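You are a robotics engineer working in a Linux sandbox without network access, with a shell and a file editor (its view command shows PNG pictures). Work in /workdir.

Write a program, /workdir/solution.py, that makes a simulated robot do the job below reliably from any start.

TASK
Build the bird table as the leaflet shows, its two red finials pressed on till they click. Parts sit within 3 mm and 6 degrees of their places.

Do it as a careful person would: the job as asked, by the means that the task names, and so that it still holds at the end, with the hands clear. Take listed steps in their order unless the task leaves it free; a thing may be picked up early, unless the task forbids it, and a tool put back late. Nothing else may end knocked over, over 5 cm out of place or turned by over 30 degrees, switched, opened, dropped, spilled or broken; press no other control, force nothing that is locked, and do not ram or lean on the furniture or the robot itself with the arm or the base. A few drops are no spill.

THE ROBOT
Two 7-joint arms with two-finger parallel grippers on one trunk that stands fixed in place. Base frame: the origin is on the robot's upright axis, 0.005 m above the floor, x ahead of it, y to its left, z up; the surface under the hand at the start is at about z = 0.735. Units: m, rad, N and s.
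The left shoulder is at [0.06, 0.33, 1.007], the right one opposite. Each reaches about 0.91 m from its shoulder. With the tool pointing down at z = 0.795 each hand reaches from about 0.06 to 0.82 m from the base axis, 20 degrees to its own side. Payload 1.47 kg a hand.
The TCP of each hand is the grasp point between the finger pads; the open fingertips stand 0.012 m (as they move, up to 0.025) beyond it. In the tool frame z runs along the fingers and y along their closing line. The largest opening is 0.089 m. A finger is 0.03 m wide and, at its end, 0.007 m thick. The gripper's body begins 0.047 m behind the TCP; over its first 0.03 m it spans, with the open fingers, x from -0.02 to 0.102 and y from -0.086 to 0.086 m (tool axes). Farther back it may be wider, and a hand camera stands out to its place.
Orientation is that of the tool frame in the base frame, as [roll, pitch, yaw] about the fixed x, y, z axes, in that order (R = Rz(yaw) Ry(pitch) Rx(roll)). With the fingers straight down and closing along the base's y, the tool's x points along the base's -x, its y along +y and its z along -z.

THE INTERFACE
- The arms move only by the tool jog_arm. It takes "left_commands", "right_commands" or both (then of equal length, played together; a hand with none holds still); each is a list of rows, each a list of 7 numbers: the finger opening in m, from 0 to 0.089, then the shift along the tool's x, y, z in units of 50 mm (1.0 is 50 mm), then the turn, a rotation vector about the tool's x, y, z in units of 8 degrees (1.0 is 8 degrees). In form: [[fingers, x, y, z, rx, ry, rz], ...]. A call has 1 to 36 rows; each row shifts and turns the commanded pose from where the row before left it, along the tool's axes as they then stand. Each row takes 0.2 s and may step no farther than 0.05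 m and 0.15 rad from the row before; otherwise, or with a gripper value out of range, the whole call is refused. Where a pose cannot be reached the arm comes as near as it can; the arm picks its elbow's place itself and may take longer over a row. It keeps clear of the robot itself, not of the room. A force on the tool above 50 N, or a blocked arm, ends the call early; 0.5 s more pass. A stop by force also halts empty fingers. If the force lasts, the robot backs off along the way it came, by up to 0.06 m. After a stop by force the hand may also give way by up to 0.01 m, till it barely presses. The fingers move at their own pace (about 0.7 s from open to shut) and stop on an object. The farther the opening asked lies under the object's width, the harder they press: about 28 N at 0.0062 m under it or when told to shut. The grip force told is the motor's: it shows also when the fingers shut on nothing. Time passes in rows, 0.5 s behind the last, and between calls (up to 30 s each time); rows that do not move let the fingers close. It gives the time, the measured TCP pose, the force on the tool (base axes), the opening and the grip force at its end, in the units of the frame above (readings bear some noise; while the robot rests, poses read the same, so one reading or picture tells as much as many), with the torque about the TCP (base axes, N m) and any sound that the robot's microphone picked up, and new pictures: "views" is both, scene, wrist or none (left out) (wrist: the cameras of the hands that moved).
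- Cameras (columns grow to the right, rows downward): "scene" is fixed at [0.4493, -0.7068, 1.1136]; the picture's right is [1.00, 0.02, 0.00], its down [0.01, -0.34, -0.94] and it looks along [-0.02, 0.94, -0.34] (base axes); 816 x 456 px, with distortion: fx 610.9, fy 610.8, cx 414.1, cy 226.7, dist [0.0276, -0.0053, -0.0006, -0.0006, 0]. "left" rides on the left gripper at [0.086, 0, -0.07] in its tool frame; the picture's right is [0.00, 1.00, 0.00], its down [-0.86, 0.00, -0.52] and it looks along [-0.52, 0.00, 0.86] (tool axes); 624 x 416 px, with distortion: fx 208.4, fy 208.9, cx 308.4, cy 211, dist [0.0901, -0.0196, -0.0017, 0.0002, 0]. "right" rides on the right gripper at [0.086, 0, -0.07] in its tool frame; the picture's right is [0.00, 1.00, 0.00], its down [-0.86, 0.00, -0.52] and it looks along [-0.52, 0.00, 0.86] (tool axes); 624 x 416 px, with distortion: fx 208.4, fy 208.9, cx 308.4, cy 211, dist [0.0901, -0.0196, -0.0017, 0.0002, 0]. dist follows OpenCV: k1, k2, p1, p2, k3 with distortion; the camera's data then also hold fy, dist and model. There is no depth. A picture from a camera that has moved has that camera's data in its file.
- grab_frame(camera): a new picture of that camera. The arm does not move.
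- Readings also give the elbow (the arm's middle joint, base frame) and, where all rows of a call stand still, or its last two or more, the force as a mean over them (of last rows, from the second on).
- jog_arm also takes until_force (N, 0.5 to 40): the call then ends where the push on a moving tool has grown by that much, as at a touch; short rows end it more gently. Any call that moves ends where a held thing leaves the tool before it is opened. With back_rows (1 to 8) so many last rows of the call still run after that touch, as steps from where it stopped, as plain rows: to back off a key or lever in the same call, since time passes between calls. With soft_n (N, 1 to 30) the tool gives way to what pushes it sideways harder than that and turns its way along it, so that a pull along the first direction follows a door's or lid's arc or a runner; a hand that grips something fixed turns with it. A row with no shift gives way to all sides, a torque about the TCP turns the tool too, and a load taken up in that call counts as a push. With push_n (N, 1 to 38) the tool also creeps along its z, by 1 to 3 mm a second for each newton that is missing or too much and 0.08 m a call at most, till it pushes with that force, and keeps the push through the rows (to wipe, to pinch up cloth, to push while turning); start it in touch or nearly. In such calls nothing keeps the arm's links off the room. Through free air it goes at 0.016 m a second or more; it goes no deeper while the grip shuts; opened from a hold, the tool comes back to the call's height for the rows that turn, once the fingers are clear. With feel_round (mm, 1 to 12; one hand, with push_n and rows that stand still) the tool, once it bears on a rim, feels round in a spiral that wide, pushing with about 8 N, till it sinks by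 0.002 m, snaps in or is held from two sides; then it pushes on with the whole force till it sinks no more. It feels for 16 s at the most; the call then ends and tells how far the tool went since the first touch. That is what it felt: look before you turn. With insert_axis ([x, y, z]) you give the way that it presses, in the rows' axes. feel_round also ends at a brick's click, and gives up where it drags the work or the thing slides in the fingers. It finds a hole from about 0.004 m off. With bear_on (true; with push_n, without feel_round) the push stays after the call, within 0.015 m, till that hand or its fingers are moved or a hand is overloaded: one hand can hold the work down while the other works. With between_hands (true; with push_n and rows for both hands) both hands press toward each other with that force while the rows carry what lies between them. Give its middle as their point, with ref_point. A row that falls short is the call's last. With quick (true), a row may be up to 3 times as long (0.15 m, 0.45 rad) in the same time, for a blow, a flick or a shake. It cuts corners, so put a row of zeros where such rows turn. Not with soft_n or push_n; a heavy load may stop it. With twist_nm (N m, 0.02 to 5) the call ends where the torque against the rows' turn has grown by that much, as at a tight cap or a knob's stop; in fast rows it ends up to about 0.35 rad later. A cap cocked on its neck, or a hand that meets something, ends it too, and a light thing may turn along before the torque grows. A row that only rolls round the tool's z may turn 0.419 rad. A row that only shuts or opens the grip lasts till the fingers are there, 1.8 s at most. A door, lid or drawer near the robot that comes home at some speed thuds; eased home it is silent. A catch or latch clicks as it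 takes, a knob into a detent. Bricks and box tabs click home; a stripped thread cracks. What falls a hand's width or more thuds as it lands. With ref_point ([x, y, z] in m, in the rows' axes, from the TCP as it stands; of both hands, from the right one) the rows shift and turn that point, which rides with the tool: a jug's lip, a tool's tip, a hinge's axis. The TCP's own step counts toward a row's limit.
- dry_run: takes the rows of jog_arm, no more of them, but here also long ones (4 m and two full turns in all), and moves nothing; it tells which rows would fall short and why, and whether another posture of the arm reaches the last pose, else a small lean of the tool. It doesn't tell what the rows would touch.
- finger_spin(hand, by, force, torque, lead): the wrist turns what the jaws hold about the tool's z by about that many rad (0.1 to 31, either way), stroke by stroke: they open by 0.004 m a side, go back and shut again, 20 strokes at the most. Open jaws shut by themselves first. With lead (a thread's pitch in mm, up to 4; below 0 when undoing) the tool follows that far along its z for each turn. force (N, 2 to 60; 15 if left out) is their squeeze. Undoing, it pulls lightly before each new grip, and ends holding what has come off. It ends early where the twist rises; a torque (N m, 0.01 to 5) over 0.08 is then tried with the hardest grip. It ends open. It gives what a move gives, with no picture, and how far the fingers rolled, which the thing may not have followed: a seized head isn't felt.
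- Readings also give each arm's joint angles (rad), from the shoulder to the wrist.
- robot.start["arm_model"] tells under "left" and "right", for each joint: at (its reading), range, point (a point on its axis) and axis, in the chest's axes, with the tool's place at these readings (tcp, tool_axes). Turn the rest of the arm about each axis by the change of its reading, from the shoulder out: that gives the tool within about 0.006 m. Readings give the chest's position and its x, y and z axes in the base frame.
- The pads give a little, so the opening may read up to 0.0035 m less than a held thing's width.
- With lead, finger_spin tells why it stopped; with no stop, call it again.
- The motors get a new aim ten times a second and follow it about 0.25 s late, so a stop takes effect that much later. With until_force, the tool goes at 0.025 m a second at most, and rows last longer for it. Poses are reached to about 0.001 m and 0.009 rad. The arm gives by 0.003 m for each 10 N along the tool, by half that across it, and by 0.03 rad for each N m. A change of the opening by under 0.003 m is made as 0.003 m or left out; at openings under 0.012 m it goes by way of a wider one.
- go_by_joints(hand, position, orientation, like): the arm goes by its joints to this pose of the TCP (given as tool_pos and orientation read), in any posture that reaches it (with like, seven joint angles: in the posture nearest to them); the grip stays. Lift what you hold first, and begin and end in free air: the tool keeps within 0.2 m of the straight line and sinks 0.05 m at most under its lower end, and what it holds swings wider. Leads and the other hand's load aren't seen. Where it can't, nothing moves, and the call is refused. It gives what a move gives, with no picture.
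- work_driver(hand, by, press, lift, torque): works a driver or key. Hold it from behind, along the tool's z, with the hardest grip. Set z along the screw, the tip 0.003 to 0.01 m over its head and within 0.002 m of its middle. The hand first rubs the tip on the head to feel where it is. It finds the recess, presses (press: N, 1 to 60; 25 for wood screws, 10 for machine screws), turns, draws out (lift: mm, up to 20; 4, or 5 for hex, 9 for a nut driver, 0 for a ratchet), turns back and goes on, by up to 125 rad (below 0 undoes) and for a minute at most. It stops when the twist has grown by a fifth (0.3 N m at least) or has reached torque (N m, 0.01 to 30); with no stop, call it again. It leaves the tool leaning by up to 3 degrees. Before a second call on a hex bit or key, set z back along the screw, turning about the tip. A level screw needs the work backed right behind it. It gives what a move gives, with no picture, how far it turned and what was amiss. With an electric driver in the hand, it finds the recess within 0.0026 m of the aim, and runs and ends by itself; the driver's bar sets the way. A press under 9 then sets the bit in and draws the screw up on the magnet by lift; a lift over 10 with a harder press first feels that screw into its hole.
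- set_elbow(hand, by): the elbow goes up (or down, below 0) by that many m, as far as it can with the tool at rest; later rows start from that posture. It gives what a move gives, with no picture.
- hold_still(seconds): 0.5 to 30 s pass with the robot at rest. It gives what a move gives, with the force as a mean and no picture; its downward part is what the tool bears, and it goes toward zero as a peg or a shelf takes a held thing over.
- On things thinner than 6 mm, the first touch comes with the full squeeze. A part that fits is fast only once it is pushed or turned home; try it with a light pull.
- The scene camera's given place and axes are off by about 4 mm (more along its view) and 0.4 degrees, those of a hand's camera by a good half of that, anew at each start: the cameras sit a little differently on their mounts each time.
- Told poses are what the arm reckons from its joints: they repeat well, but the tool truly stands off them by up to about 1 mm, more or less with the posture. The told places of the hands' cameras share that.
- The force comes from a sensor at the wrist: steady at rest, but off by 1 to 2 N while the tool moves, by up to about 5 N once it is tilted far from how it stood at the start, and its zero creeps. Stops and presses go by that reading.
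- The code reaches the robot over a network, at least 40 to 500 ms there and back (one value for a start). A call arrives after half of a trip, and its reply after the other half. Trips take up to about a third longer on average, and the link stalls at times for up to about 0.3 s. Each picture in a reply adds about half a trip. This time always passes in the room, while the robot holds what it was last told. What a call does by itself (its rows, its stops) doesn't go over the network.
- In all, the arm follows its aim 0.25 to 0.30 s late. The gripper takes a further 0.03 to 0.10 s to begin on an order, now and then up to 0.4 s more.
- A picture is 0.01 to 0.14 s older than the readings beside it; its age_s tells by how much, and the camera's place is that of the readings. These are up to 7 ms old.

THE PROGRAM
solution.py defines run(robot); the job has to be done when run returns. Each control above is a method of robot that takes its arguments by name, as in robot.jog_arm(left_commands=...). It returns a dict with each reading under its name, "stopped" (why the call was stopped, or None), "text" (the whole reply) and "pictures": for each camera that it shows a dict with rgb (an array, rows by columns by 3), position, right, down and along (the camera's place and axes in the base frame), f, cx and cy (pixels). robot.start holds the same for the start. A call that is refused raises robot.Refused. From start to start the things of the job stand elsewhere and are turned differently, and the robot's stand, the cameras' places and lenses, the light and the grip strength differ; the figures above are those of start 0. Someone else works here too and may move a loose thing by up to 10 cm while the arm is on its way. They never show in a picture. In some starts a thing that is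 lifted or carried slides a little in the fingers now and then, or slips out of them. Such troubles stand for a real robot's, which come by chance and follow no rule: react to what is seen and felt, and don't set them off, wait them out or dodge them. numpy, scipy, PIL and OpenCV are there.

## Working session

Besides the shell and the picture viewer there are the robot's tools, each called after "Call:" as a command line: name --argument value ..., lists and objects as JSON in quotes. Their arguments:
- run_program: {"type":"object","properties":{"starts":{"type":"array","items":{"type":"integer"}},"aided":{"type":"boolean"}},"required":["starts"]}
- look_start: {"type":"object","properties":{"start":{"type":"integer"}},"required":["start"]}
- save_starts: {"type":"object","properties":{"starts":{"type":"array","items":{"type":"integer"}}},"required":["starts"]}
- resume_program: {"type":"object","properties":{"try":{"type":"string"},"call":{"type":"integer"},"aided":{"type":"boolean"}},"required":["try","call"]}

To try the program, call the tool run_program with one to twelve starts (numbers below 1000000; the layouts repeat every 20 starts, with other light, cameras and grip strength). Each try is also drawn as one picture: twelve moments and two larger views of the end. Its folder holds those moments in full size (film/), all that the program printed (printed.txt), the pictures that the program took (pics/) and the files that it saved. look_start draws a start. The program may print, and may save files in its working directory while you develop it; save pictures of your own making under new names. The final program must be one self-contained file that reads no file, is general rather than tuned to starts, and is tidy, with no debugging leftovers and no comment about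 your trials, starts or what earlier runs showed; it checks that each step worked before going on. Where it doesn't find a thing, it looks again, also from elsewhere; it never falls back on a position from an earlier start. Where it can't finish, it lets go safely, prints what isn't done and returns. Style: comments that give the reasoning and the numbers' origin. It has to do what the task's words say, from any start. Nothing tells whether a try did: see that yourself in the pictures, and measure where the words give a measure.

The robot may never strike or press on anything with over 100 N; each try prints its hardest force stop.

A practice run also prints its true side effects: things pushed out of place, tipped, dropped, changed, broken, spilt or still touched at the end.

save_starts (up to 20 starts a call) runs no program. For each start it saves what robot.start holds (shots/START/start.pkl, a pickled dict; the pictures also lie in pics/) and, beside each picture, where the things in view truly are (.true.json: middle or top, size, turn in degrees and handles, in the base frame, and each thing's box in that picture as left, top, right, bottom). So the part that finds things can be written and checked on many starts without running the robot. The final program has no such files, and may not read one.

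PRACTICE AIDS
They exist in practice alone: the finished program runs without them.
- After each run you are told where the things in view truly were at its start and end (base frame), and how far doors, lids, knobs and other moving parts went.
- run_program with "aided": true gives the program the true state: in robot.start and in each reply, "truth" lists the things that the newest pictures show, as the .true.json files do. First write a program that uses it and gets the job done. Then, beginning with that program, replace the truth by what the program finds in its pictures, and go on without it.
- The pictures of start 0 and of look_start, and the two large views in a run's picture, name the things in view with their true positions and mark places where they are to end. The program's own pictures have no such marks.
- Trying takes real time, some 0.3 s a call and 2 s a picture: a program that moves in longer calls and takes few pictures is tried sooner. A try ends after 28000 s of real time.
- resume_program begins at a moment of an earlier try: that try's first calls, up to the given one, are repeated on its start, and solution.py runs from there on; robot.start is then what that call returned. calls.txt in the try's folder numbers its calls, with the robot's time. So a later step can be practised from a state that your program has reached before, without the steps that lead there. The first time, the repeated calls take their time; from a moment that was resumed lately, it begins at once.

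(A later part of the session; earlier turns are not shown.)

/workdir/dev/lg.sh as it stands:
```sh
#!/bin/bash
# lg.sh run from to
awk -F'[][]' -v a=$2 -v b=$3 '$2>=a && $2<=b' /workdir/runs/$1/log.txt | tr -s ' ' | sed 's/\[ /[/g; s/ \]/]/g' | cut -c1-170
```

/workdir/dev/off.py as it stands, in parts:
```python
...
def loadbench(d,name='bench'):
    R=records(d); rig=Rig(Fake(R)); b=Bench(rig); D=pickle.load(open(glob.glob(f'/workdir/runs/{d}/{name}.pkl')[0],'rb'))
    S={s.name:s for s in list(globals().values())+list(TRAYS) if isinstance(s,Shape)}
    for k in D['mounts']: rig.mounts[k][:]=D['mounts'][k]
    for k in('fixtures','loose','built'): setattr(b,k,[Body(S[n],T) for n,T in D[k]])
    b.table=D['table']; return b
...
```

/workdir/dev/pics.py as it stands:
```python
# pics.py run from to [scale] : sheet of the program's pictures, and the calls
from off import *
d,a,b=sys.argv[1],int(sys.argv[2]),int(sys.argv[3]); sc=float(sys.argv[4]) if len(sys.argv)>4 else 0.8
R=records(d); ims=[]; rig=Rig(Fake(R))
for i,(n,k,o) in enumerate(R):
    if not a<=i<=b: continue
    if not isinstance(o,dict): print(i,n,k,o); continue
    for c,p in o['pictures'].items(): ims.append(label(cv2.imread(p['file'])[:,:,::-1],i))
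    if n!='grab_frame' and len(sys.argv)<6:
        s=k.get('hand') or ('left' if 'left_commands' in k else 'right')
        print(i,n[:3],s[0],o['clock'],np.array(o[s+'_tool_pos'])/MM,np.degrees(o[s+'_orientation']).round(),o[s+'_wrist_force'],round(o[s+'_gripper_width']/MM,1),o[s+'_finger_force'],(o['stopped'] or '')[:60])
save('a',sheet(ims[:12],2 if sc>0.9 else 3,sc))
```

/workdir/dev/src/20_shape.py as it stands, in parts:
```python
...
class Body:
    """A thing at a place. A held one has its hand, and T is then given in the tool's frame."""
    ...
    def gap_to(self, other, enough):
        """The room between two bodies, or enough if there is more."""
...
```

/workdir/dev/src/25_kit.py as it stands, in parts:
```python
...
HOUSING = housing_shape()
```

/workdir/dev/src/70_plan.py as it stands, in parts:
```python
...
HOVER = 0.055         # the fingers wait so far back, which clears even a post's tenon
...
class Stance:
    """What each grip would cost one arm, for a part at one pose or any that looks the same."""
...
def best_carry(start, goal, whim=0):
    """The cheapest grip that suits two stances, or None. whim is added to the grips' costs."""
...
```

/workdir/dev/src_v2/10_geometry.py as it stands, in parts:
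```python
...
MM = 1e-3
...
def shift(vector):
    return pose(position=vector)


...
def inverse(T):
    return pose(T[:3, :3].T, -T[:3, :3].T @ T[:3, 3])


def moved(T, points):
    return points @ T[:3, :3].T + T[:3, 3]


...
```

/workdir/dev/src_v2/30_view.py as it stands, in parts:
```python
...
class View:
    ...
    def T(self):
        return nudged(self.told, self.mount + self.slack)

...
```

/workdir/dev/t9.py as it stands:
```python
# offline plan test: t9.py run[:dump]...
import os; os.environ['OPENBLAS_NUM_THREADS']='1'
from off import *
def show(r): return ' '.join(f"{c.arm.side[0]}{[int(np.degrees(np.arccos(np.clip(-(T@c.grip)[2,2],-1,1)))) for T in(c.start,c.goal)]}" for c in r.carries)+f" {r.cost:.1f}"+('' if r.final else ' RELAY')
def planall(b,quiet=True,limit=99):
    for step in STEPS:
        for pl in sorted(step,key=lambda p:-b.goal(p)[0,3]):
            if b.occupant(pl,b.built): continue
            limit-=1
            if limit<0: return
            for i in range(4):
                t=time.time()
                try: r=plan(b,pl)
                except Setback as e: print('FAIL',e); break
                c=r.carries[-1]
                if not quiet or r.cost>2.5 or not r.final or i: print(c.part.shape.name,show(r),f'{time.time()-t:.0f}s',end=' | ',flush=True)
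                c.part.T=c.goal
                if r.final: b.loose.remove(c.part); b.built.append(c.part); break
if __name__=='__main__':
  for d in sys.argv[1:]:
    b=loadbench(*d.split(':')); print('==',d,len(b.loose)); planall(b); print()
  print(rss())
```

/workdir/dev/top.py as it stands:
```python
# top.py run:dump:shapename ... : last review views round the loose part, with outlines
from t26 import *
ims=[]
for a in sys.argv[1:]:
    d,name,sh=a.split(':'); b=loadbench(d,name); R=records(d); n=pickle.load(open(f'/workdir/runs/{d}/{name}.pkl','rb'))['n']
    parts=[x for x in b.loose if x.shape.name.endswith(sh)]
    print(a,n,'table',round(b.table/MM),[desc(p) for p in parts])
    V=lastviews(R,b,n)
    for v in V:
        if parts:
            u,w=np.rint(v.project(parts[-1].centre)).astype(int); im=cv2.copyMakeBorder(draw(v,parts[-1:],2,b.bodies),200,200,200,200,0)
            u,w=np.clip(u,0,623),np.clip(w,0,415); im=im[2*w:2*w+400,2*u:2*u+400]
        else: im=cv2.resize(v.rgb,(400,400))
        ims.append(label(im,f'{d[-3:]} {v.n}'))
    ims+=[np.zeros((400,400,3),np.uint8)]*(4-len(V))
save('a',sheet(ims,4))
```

View /workdir/tmp/a.png

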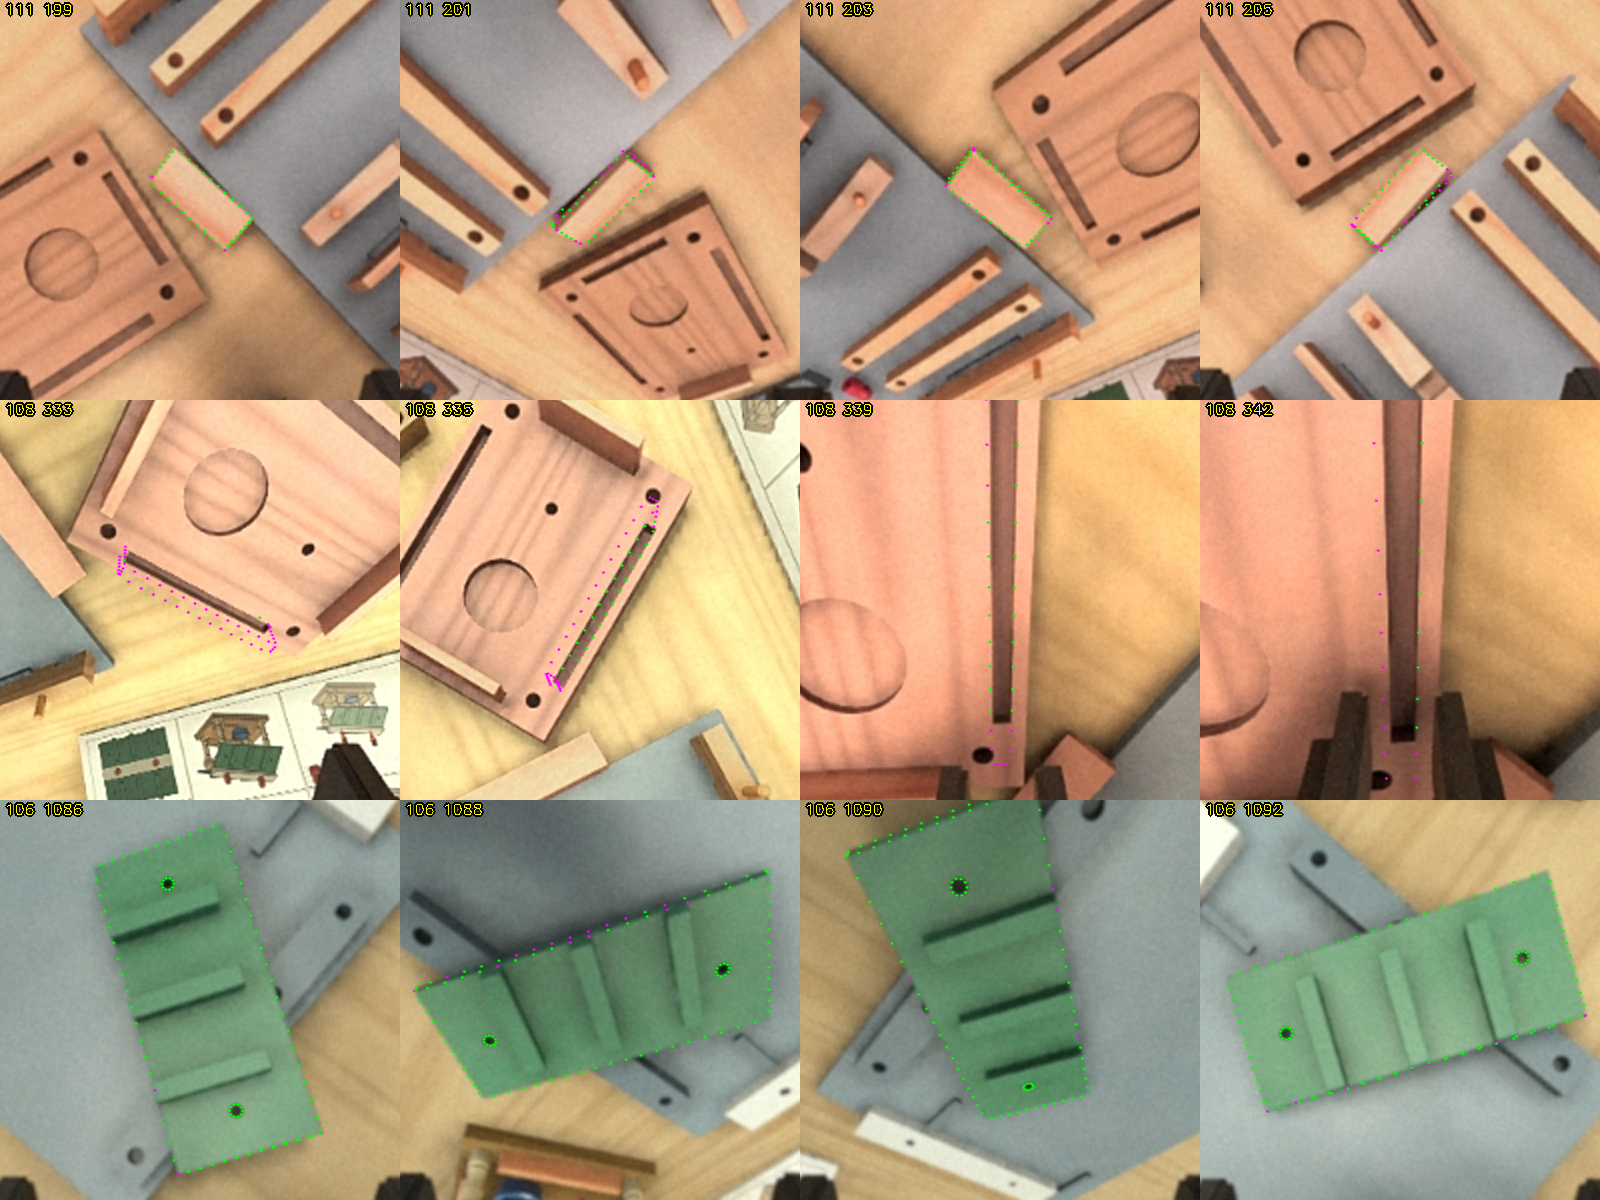

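```bash
cd /workdir/dev; for s in 102 103 109 110; do echo == $s; grep -E "DROPPED|SETBACK|found [12] 0.[3-9]" ../runs/030_start$s/log.txt | tr -s ' ' | tail -n 26 | cut -c1-110 | grep -v "no way" | head -16; done; ls ../runs/030_start1{02,03,09,10}/regroup* | sed 's/.*start//' | tr '\n' ' '
```

```text
== 102
[255] SETBACK the post slipped out of the fingers
[264] found 1 0.5 post [547.4 416.45 758.99] [48.47 81.61 69.39] 0.5
[424] DROPPED gable [503.4 -3.8 932.9]
[428] SETBACK the gable slipped out of the fingers
[440] found 1 0.75 gable [555.89 -4.91 750.63] [-90.26 0.07 -90.17] 0.75
[492] DROPPED ridge beam [633.7 -19.7 957.6]
[496] SETBACK the ridge beam slipped out of the fingers
[508] found 1 0.7 ridge beam [536.29 -23.42 749.47] [89.66 0.12 92.12] 0.7
[573] DROPPED roof panel [ 478. 495.6 1030.8]
[577] SETBACK the roof panel slipped out of the fingers
[586] found 1 0.73 roof panel [403.1 550.57 754.3 ] [176.11 -2.41 35.92] 0.73
[613] SETBACK the roof panel has been moved
[622] found 1 0.78 roof panel [391.55 551.73 752.77] [-179.36 0.05 -143.93] 0.78
[628] SETBACK the fingers met something by the roof panel
[643] SETBACK the fingers met something by the roof panel
[655] SETBACK the roof panel has been moved
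== 103
[806] found 1 0.31 ridge beam [ 290.24 -431.06 729.9 ] [ 75.55 0.49 174.78] 0.25
[833] found 2 0.31 ridge beam [ 311. -455.97 795.92] [ 6.15 -18.15 176.83] 0.31
[860] found 2 0.3 ridge beam [ 745.59 -473.65 734.09] [100.76 0.71 174.77] 0.3
[893] found 1 0.4 ridge beam [779.55 239.28 734.71] [-33.19 -2.08 77.26] 0.27
[893] found 1 0.35 ridge beam [755.83 134.31 733.2 ] [-20.42 -13.94 91.11] 0.25
[966] found 1 0.31 ridge beam [756.84 148.81 737.64] [-46.17 -3.35 76.59] 0.24
[997] found 1 0.32 ridge beam [593.43 822.99 800.81] [ 6.96 -6.95 84.89] 0.22
[1035] found 1 0.3 ridge beam [ 745.79 -473.62 733.44] [100.5 0.84 174.75] 0.19
[1035] found 1 0.3 ridge beam [ 745.81 -473.62 733.57] [101.12 0.65 174.71] 0.2
[1087] found 1 0.4 ridge beam [755.57 144.47 739.23] [-19.7 -5.44 76.2 ] 0.25
[1290] found 1 0.31 ridge beam [ 296.84 -432.47 727.9 ] [ 78.2 0.93 175.11] 0.2
[1307] found 1 0.35 ridge beam [732.12 122.41 766.38] [61.46 2.77 62.11] 0.26
[1307] found 1 0.34 ridge beam [734.37 120.11 751.85] [-22.35 -8.86 69.13] 0.35
[1321] found 1 0.3 ridge beam [716.53 43.63 749.07] [-23.27 -5.11 76.17] 0.2
[1382] found 1 0.31 ridge beam [594.64 823.32 800.28] [ 6.8 -6.83 85.69] 0.21
[1437] found 1 0.37 ridge beam [899.44 361.7 760.15] [ 3.06 2.86 10.44] 0.37
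== 109
[389] DROPPED gable [ 510.1 -178.5 945.6]
[393] SETBACK the gable slipped out of the fingers
[402] found 1 0.72 gable [ 509.98 -178.55 773.69] [ 0.16 -0.03 88.77] 0.72
[438] SETBACK the ridge beam slipped out of the fingers
[447] found 1 0.73 ridge beam [ 683.04 -202.27 762. ] [101.92 -0.08 -89.68] 0.73
[535] DROPPED roof panel [576. 390.9 844.3]
[539] SETBACK the roof panel slipped out of the fingers
[548] found 1 0.66 roof panel [574.99 391.3 762.43] [ 0.56 -0.2 -86.95] 0.66
[606] DROPPED finial [ 713.7 -356.3 957.6]
[610] SETBACK the finial slipped out of the fingers
[619] found 1 0.8 finial [ 817.15 -300.89 749.75] [-107.7 82.2 -76.34] 0.8
[708] DROPPED finial [ 450.6 -240.4 919.1]
[712] SETBACK the finial slipped out of the fingers
[721] found 1 0.8 finial [ 449.75 -240.73 760.98] [180. 0. -13.34] 0.8
[747] DROPPED finial [456.6 105.2 994.4]
[751] SETBACK the finial slipped out of the fingers
== 110
[471] found 1 0.55 post [615.67 113.99 740.8 ] [92.74 83.56 63.62] 0.55
[508] DROPPED post [602.4 196.5 961.1]
[512] SETBACK the post slipped out of the fingers
[521] found 1 0.39 post [601.67 196.23 814.93] [-0.02 0.01 0.01] 0.39
[577] SETBACK the post has been moved
[586] found 1 0.51 post [478.08 152.46 740.41] [ 88.43 83.58 -38.36] 0.51
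[706] SETBACK the post does not go in
[725] found 1 0.56 post [406.07 248.46 740.96] [ 89.48 83.56 -38.86] 0.56
[738] DROPPED post [384. 220.7 876. ]
[742] SETBACK the post slipped out of the fingers
[752] found 1 0.52 post [408.8 249.9 739.94] [ 91.81 83.57 -36.3 ] 0.52
[756] SETBACK the post has been moved
[765] found 1 0.54 post [460.33 279.77 739.69] [ 91.1 83.57 -41.54] 0.54
[927] DROPPED roof panel [ 605. 381.7 1080.7]
[931] SETBACK the roof panel slipped out of the fingers
[941] found 1 0.7 roof panel [603.83 388.22 755.45] [173.28 -5.33 -30.36] 0.7
102/regroup264.pkl 102/regroup440.pkl 102/regroup508.pkl 102/regroup58.pkl 102/regroup586.pkl 102/regroup622.pkl 102/regroup637.pkl 102/regroup652.pkl 102/regroup664.pkl 102/regroup677.pkl 102/regroup692.pkl 102/regroup707.pkl 102/regroup720.pkl 102/regroup732.pkl 102/regroup747.pkl 103/regroup1046.pkl 103/regroup1165.pkl 103/regroup1290.pkl 103/regroup1410.pkl 103/regroup1484.pkl 103/regroup1613.pkl 103/regroup382.pkl 103/regroup410.pkl 103/regroup439.pkl 103/regroup526.pkl 103/regroup610.pkl 103/regroup768.pkl 103/regroup929.pkl 109/regroup402.pkl 109/regroup447.pkl 109/regroup548.pkl 109/regroup619.pkl 109/regroup721.pkl 109/regroup840.pkl 109/regroup849.pkl 109/regroup860.pkl 109/regroup868.pkl 109/regroup876.pkl 109/regroup887.pkl 109/regroup896.pkl 109/regroup904.pkl 110/regroup1013.pkl 110/regroup1023.pkl 110/regroup1047.pkl 110/regroup1055.pkl 110/regroup1063.pkl 110/regroup1087.pkl 110/regroup1095.pkl 110/regroup168.pkl 110/regroup280.pkl 110/regroup331.pkl 110/regroup471.pkl 110/regroup529.pkl 110/regroup586.pkl 110/regroup725.pkl 110/regroup752.pkl 110/regroup765.pkl 110/regroup941.pkl 110/regroup973.pkl 110/regroup981.pkl 110/regroup989.pkl 
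```

```bash
cd /workdir/dev; ./lg.sh 030_start103 505 770 | grep -E "DROPPED|SETBACK|PLAN|GONE|found [12] 0.[3-9]" | cut -c1-120; ./lg.sh 030_start109 745 850 | grep -E "DROPPED|SETBACK|PLAN|GONE|found [12] 0.[3-9]" | cut -c1-120 | head -12; python top.py 030_start102:regroup586:panel 030_start110:regroup941:panel 030_start103:regroup610:"ridge beam" 030_start109:regroup849:finial
```

```text
[508] SETBACK the ridge beam slipped out of the fingers
[526] found 1 0.66 ridge beam [524.63 -56.82 749.43] [87.82 -0.09 111.53] 0.66
[526] PLAN ridge beam True 7.6 ('right', [2, 44], [0.0, 23.0, 15.0]) ('left', [45, 0], [-40.0, 0.0, 35.0])
[556] DROPPED ridge beam [536.8 -73.7 994.8]
[560] SETBACK the ridge beam slipped out of the fingers
[610] found 1 0.61 ridge beam [499.64 -63.98 748.91] [89.07 0.21 173.54] 0.61
[610] PLAN ridge beam True 7.7 ('right', [0, 52], [-35.0, 25.0, 15.0]) ('left', [52, 0], [-0.0, 0.0, 42.0])
[638] DROPPED ridge beam [600.2 98.6 1020.2]
[642] SETBACK the ridge beam slipped out of the fingers
[662] found 1 0.41 ridge beam [246.89 -350.24 730.65] [-3.41 -2.13 84.39] 0.22
[672] found 1 0.31 ridge beam [291.36 -420.82 729.07] [74.62 -0.49 174.83] 0.22
[699] found 2 0.31 ridge beam [247.36 -389.55 797.87] [3.01 0.41 84.97] 0.31
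[699] found 2 0.42 ridge beam [249.66 -350.16 754.12] [4.66 1.14 84.82] 0.42
[752] found 1 0.34 ridge beam [769.1 192.76 739.39] [-13.84 -3.14 77.35] 0.25
[768] PLAN ridge beam True 1.2 ('left', [16, 14], [-5.0, 0.0, 39.0])
[747] DROPPED finial [456.6 105.2 994.4]
[751] SETBACK the finial slipped out of the fingers
[821] found 2 0.36 finial [457.32 -563.81 950.64] [-119.32 81.39 0.46] 0.36
[840] found 1 0.53 finial [553.8 132.63 748.9] [-123.6 80.92 30.64] 0.53
[840] SETBACK no way was found to bring the finial to its place
[849] SETBACK no way was found to bring the finial to its place
030_start102:regroup586:panel 586 table 732 ['roof panel [542.13 534.98 752.51] [ -0.    -0.11 -91.  ]', 'roof panel [403.1  550.57 754.3 ] [176.11  -2.41  35.92]']
030_start110:regroup941:panel 941 table 731 ['roof panel [429.77 481.09 751.99] [  0.29   0.08 -77.14]', 'roof panel [603.83 388.22 755.45] [173.28  -5.33 -30.36]']
030_start103:regroup610:ridge beam 610 table 731 ['ridge beam [499.64 -63.98 748.91] [ 89.07   0.21 173.54]']
030_start109:regroup849:finial 849 table 741 ['finial [552.9  132.7  749.63] [-122.07   81.07   31.89]']
```

View /workdir/tmp/a.png

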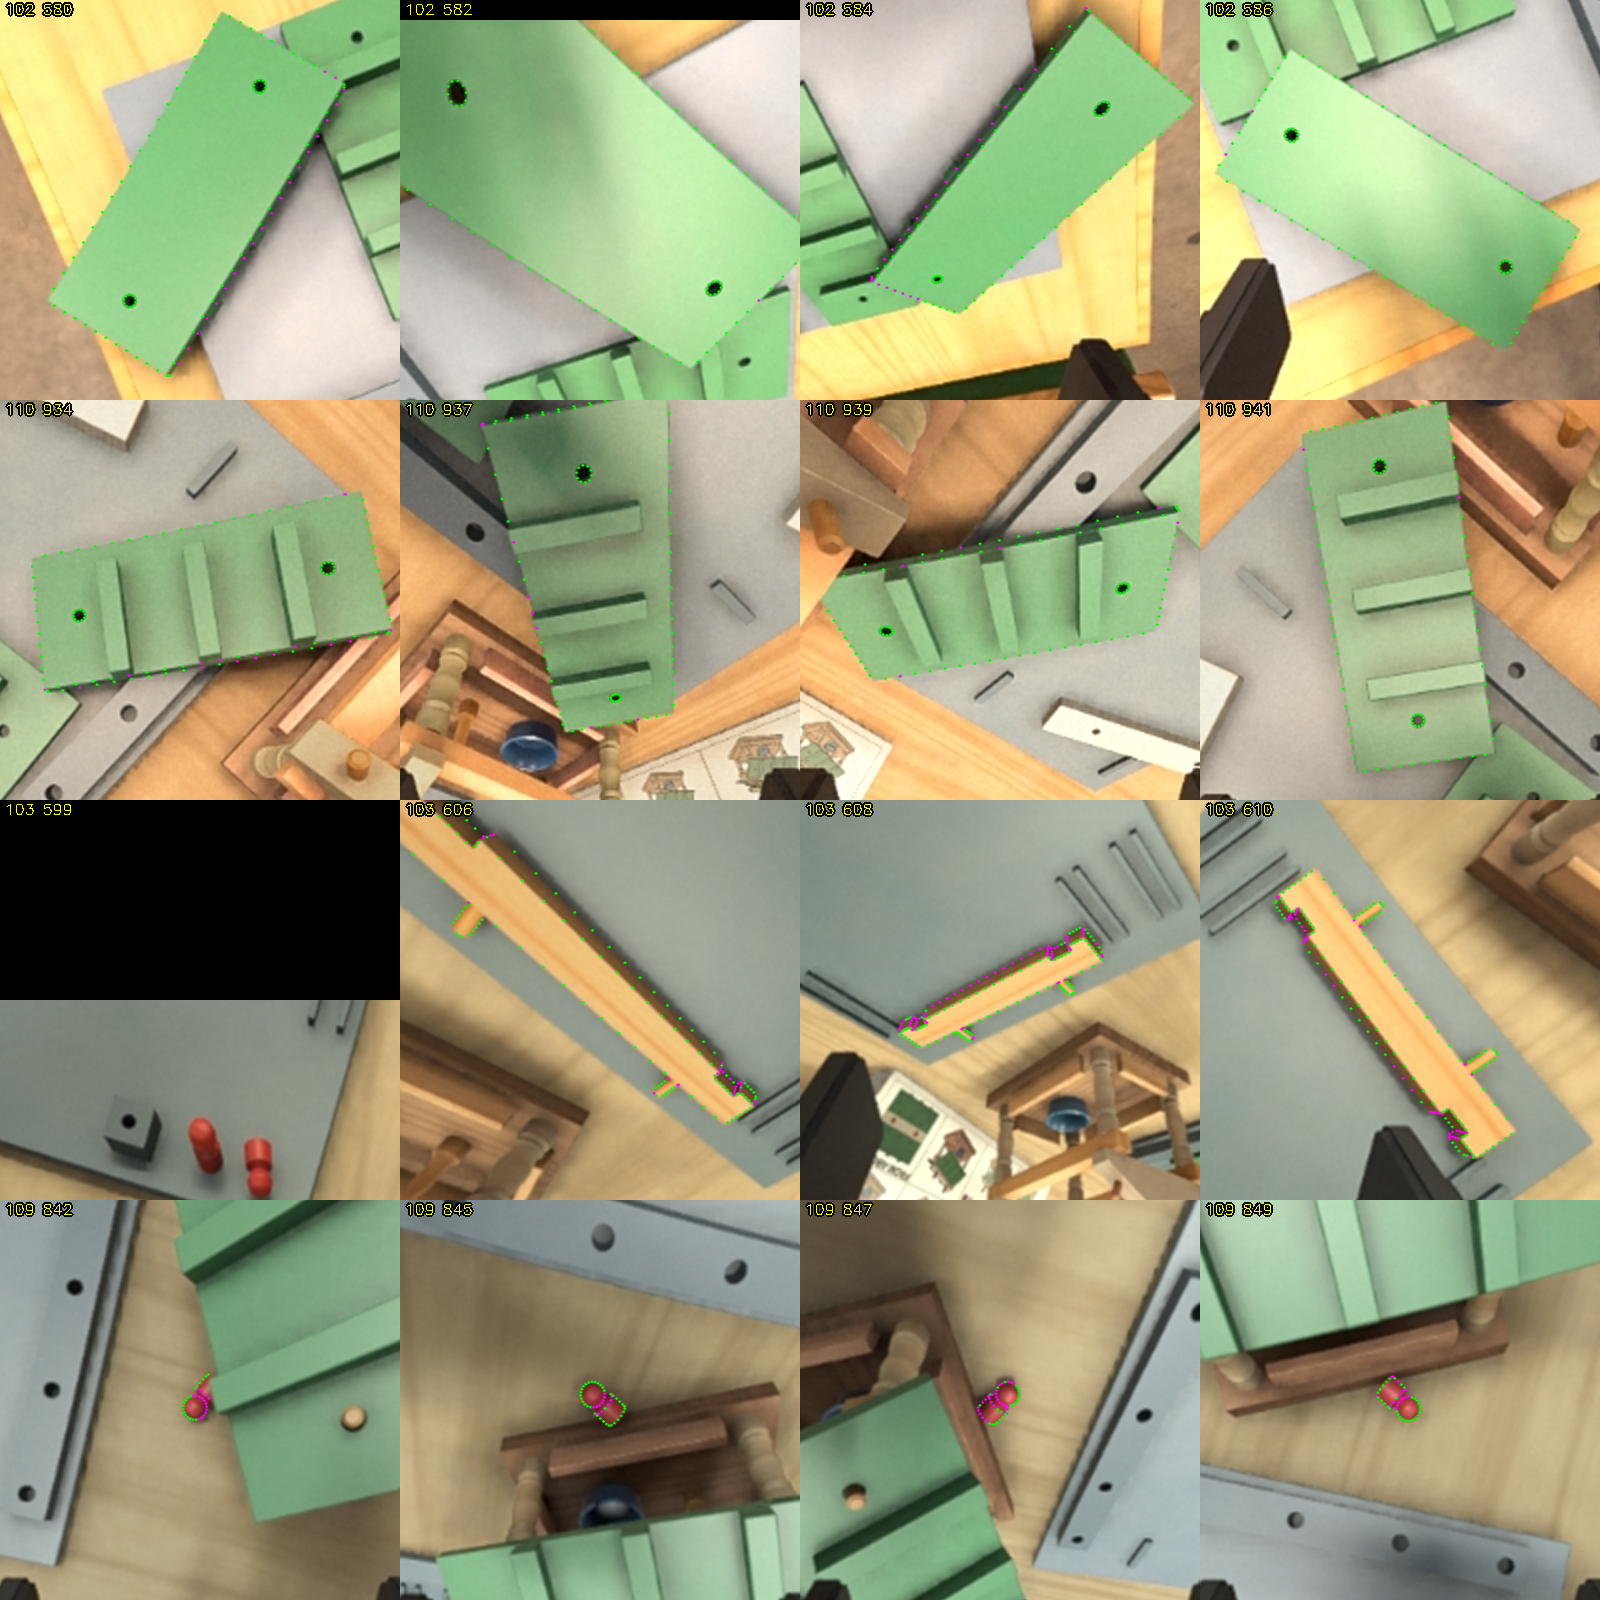

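```bash
cd /workdir/dev; ./lg.sh 030_start111 50 141 | grep -E "drag|found|PLAN" | cut -c1-120; echo; ./lg.sh 030_start108 85 347 | grep -E "drag|found|PLAN|SETB|DROP|touched|review|gripped" | cut -c1-110; echo; ./lg.sh 030_start109 751 800 | grep -E "found" | cut -c1-110
```

```text
[60] found 1 0.52 short slat [576.42 -19.92 755.16] [83.97 0.21 12.04] 0.52
[60] PLAN short slat True 1.1 ('left', [15, 15], [4.0, 0.0, 41.0])
[87] PLAN short slat False 0.4 ('left', [0, 0], [-0.0, 0.0, 35.0])
[105] PLAN short slat False 6.7 ('left', [0, 0], [-0.0, 29.0, 18.0])
[110] drag True [-0.12 0.02 5.78] [-38.05 12.34 0.]
[123] found 1 0.48 short slat [576.74 -19.37 755.44] [82.66 -0.75 11.55] 0.48
[123] PLAN short slat False 7.2 ('left', [0, 0], [0.0, 29.0, 19.0])
[128] drag True [0.16 -0.23 7.2] [-37.94 12.66 0.]
[141] found 1 0.49 short slat [576.71 -18.28 755.41] [82.42 -0.89 9.83] 0.49
[141] SETBACK no way was found to bring the short slat to its place

[94] gripped 0.2 [-0.14 0.07 -0.29 0.29 -0.01 -0.05] [-0.2 0.2 0.9]
[97] DROPPED long slat [373.5 -148. 821.7]
[101] SETBACK the long slat slipped out of the fingers
[111] review 0.34 3.5 long slat [372.94 -114.52 759.48] [0.6 0.16 76.59]
[111] found 1 0.64 long slat [393.26 -146.31 751.36] [80.56 -0.25 76.25] 0.64
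[111] PLAN long slat True 1.2 ('left', [15, 14], [4.0, 0.0, 41.0])
[120] gripped -7.9 [2.14 0.36 -0.07 0.06 -0.28 -0.42] [-0.4 0. -0.2]
[122] SETBACK the fingers missed the long slat
[134] review 0.49 3.5 long slat [675.29 -7.42 766.51] [-0.7 0.02 -160.87]
[134] PLAN long slat True 1.2 ('left', [13, 14], [-4.0, 0.0, 41.0])
[142] gripped -7.9 [-1.56 -0.01 1.6 -0.3 0.36 0.2] [-0.4 0.3 -0.2]
[144] SETBACK the fingers missed the long slat
[155] review 0.24 3.0 long slat [676.72 -5.86 760.27] [-3.1 2.04 18.47]
[155] found 1 0.38 long slat [777.47 -165.53 733.7] [-76.42 8.1 66.82] 0.22
[155] found 1 0.22 long slat [749.38 -166.84 743.3] [1. 0.26 61.13] 0.22
[163] found 1 0.35 long slat [792.09 -75.79 749.39] [-15.93 -14.78 72.12] 0.22
[163] found 1 0.2 long slat [820.99 45.85 748.23] [-3.61 1.48 62.96] 0.2
[174] found 1 0.22 long slat [837.76 16.71 816.29] [-139.68 -86.52 -161.92] 0.22
[174] found 1 0.19 long slat [545.36 242.2 747.73] [87.57 1.42 168.49] 0.19
[184] review 0.49 2.2 long slat [777.34 -162.45 736.31] [-78.32 4.26 69.05]
[184] found 1 0.36 long slat [637.87 -35.63 752.27] [6.99 -5.84 17.85] 0.36
[184] found 1 0.29 long slat [761.27 -193.93 813.1] [-9.4 -88.87 78.39] 0.29
[194] found 1 0.23 long slat [495.04 304.96 747.09] [96.14 -5.1 81.4] 0.23
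[194] found 1 0.3 long slat [468.1 269.63 732.22] [89.09 2.62 166.4] 0.25
[203] found 1 0.26 long slat [386.09 -148.19 764.72] [7.73 2.35 75.11] 0.26
[203] found 1 0.57 long slat [369.33 -112.79 757.51] [-20.27 -0.05 76.42] 0.25
[203] PLAN long slat True 2.3 ('right', [20, 0], [-0.0, 0.0, 41.0])
[210] gripped 0.2 [-0.47 -0.24 -2.62 -0.49 -0.45 0.05] [-0.2 0.9 1.5]
[214] DROPPED long slat [554.8 -31.6 900.8]
[218] SETBACK the long slat slipped out of the fingers
[227] found 1 0.63 long slat [549.84 -64.09 743.28] [111.43 0.13 166.34] 0.63
[227] PLAN long slat False 0.9 ('right', [0, 0], [-0.0, 0.0, 30.0])
[234] gripped -0.0 [0.68 -0.63 -0.32 -0. -0.29 0.03] [-0.7 0.4 1.6]
[244] PLAN long slat False 1.8 ('left', [2, 0], [9.0, 0.0, 30.0])
[255] gripped 0.3 [0.29 0.33 0.25 0.13 -0.1 0.13] [-0.3 0.2 -0.2]
[265] SETBACK no way was found to bring the long slat to its place
[277] SETBACK no way was found to bring the long slat to its place
[285] SETBACK no way was found to bring the long slat to its place
[293] PLAN long slat False 4.2 ('left', [0, 0], [-0.0, 28.0, 24.0])
[299] drag True [0.55 -0.23 -0.07] [-38.86 9.48 0.]
[301] dragged [-18.85 5.67 -1.77] [-0.1 -0.2 -0.1]
[313] PLAN long slat True 2.0 ('left', [0, 0], [-45.0, 0.0, 37.0])
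[322] gripped -7.9 [-0.04 -0.08 -0.35 -0.13 -0.34 0.18] [-0.2 0.1 -0.3]
[324] SETBACK the fingers missed the long slat
[335] review 0.45 4.0 long slat [675.02 -7.35 765.95] [-0.07 -0.91 18.3]
[335] PLAN long slat True 2.0 ('left', [4, 0], [45.0, 0.0, 37.0])
[343] gripped -7.9 [-3.28 0.12 2.72 -0.06 0.34 -0.68] [-0.3 0. -0.4]
[345] SETBACK the fingers missed the long slat

[761] found 1 0.06 finial [175.6 -753.74 774.41] [-0. -0. -0.54] 0.06
[761] found 1 0.06 finial [141.45 -773.01 768.24] [180. -0. -11.15] 0.06
[769] found 1 0.04 finial [334.18 -434.89 739.92] [-109. 81.92 63.69] 0.04
[769] found 1 0.04 finial [325.93 -422.61 770.73] [-123.25 80.95 -122.88] 0.04
[771] REFUSED go_by_joints it found no way there; nothing moved
[772] REFUSED go_by_joints it found no way there; nothing moved
[778] found 1 0.06 finial [336.02 -212.68 741.24] [-114.97 81.74 45.34] 0.06
[778] found 1 0.04 finial [325.32 -222.27 768.55] [-128.54 81.03 58.15] 0.04
[796] found 1 0.05 finial [550.95 54.73 772.44] [-180. 0. -10.63] 0.05
[796] found 1 0.04 finial [494.71 44.18 762.12] [-113.04 81.85 -56.] 0.04
[798] REFUSED go_by_joints it found no way there; nothing moved
```

```bash
cd /workdir/dev; python pics.py 030_start103 643 656 0.8 x
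```

```text
654 go_by_joints {'hand': 'right', 'position': [0.17661394196891606, -0.33033152702095153, 0.884180249266846], 'orientation': [-3.13238274331806, 0.04870260891440559, -0.4026461211263954], 'like': [-0.07196851308049501, -1.5626136151046044, 0.016170440419492647, 3.1490251866119987, 0.039629113907013014, 1.5987822603576447, 0.3303252279030654]} it found no way there; nothing moved
656 go_by_joints {'hand': 'right', 'position': [0.17661394196891606, -0.33033152702095153, 0.884180249266846], 'orientation': [-3.13238274331806, 0.04870260891440559, -0.4026461211263954], 'like': [-0.07196851308049501, -1.5626136151046044, 0.016170440419492647, 3.1490251866119987, 0.039629113907013014, 1.5987822603576447, 0.3303252279030654]} it found no way there; nothing moved
```

View /workdir/tmp/a.png

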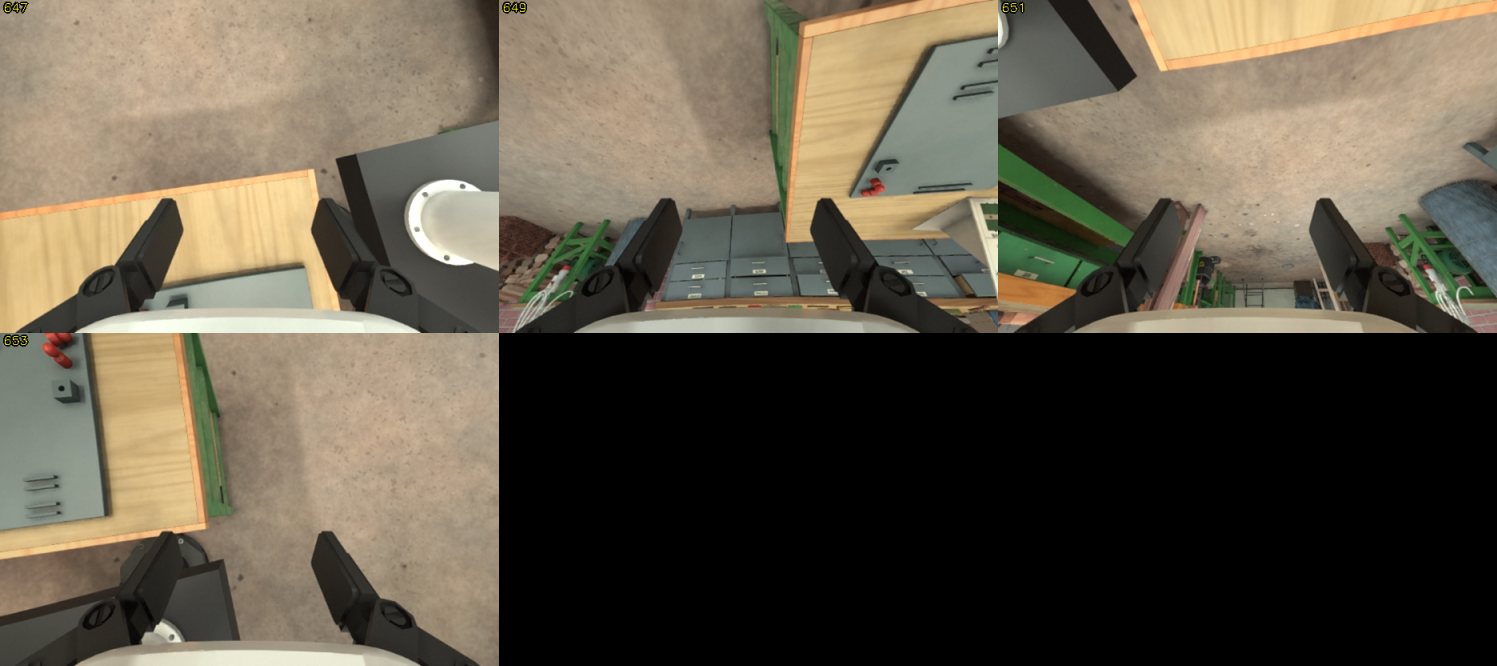

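```bash
cd /workdir/dev; cat > q.py <<'E'
import off
from t9 import *
b=loadbench('030_start109','regroup849'); part=b.loose[0]
print(moved(inverse(b.built[0].T),part.centre)/MM, inverse(b.built[0].T)[:3,:3]@part.T[:3,2])
def mk(lim):
  def berth_cost(bench, tool):
    housings = [Body(HOUSING, shift(Z * rise) @ tool @ shift(-Z * back)) for rise in lim[1] for back in (0, HOVER)]
    room = min(housing.gap_to(body, 22 * MM) for housing in housings for body in bench.built)
    return (22 - room / MM) / 4 if room > lim[0] * MM else np.inf
  return berth_cost
for lim in ((8,(0,.04)),(2,(0,.04)),(8,(0,)),(2,(0,))):
    off.berth_cost=mk(lim); t=time.time()
    for a in b.rig.arms:
        s=Stance(b,a,part,part.T); n=(s.costs<np.inf).sum(); c=best_carry(s,s); print(lim,a.side,n,c and (c.cost,(inverse(b.built[0].T)@c.start@c.grip)[:3,[0,2]].T.round(2).tolist()),round(time.time()-t))
E
python q.py
```

```text
[-17.39  93.69   7.92] [-0.55  0.83 -0.08]
(8, (0, 0.04)) left 1076 None 6
(8, (0, 0.04)) right 822 None 9
(2, (0, 0.04)) left 1076 (np.float64(18.298137385701185), [[0.36, -0.54, 0.76], [0.42, -0.64, -0.65]]) 5
(2, (0, 0.04)) right 822 (np.float64(18.298137385701185), [[0.36, -0.54, 0.76], [0.42, -0.64, -0.65]]) 9
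(8, (0,)) left 1076 None 5
(8, (0,)) right 822 None 9
(2, (0,)) left 1076 (np.float64(18.298137385701185), [[0.36, -0.54, 0.76], [0.42, -0.64, -0.65]]) 5
(2, (0,)) right 822 (np.float64(18.298137385701185), [[0.36, -0.54, 0.76], [0.42, -0.64, -0.65]]) 8
```

```bash
cd /workdir/dev; ./lg.sh 030_start103 1410 1500 | grep -E "PLAN|SETB|DROP|found . 0.[4-9]|SITS ridge|gripped" | cut -c1-140; ./lg.sh 030_start103 640 770 | grep -E "floor|SITS ridge" | cut -c1-140; python pics.py 030_start103 712 728 0.8 x | cut -c1-50
```

```text
[1410] SETBACK no way was found to bring the ridge beam to its place
[1452] SITS ridge beam [0.11 0. 0.01 0.05 0.05 0.02 0.04] 2.4 2.0 [-0.1 0.47 -1.68]
[1472] SITS ridge beam [0.13 0.04 0.1 0.11 0.12 0.11 0.02] 0.7 1.7 [-0.79 0.12 -0.83]
[1484] SITS ridge beam [0.12 0.1 0.09 0.07 0.03 0.04 0.04] 1.4 2.1 [0.43 -0.27 1.59]
[1484] found 2 0.59 ridge beam [582.41 75.53 863.11] [87.53 -4.28 -49.22] 0.59
[1484] PLAN ridge beam True 8.1 ('left', [10, 45], [-4.0, 24.0, 15.0]) ('right', [45, 0], [-40.0, 0.0, 39.0])
[1493] gripped 0.0 [-0.46 -0.37 0.33 -0.16 0.19 0.26] [0.4 1. 0.8]
[653] floor [0. 0. 0. 0. 0. 0.] 0.0 0.0
[662] floor [0. 0. 0. 0. 0. 0.] 0.0 0.0
[672] floor [0. 0. 0. 0. 0. 0.] 0.0 0.0
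[681] floor [-0.1 0.66 0. -0. -0. 0.17] 0.0 0.0
[690] floor [-0.34 -0.98 -0.08 0.01 -0.01 -0.14] 0.63 14.2
[690] SITS ridge beam [0.16 0.09 0.04 0.11 0.1 0.09 0.08] 0.6 2.5 [0.34 -0.25 -0.83]
[699] floor [0. 0. 0. 0. 0. 0.] 0.0 0.0
[708] floor [-0.14 -0.05 -0. 0.02 0.05 0.22] 0.59 10.9
[719] floor [0.12 0.24 -0.35 -0. -0.03 -0.17] 0.58 22.2
[733] floor [-0.11 -0.11 0.4 0. 0.03 -0.] 0.49 27.1
[744] floor [0.03 -0.51 -0.23 -0.01 -0.04 -0.25] 0.6 8.2
[752] floor [0.07 0.27 0.03 -0.02 0.03 0.1] 0.63 11.7
[760] floor [0. 0. 0. 0. 0. 0.] 0.0 0.0
[768] floor [0. 0. 0. 0. 0. 0.] 0.0 0.0
```

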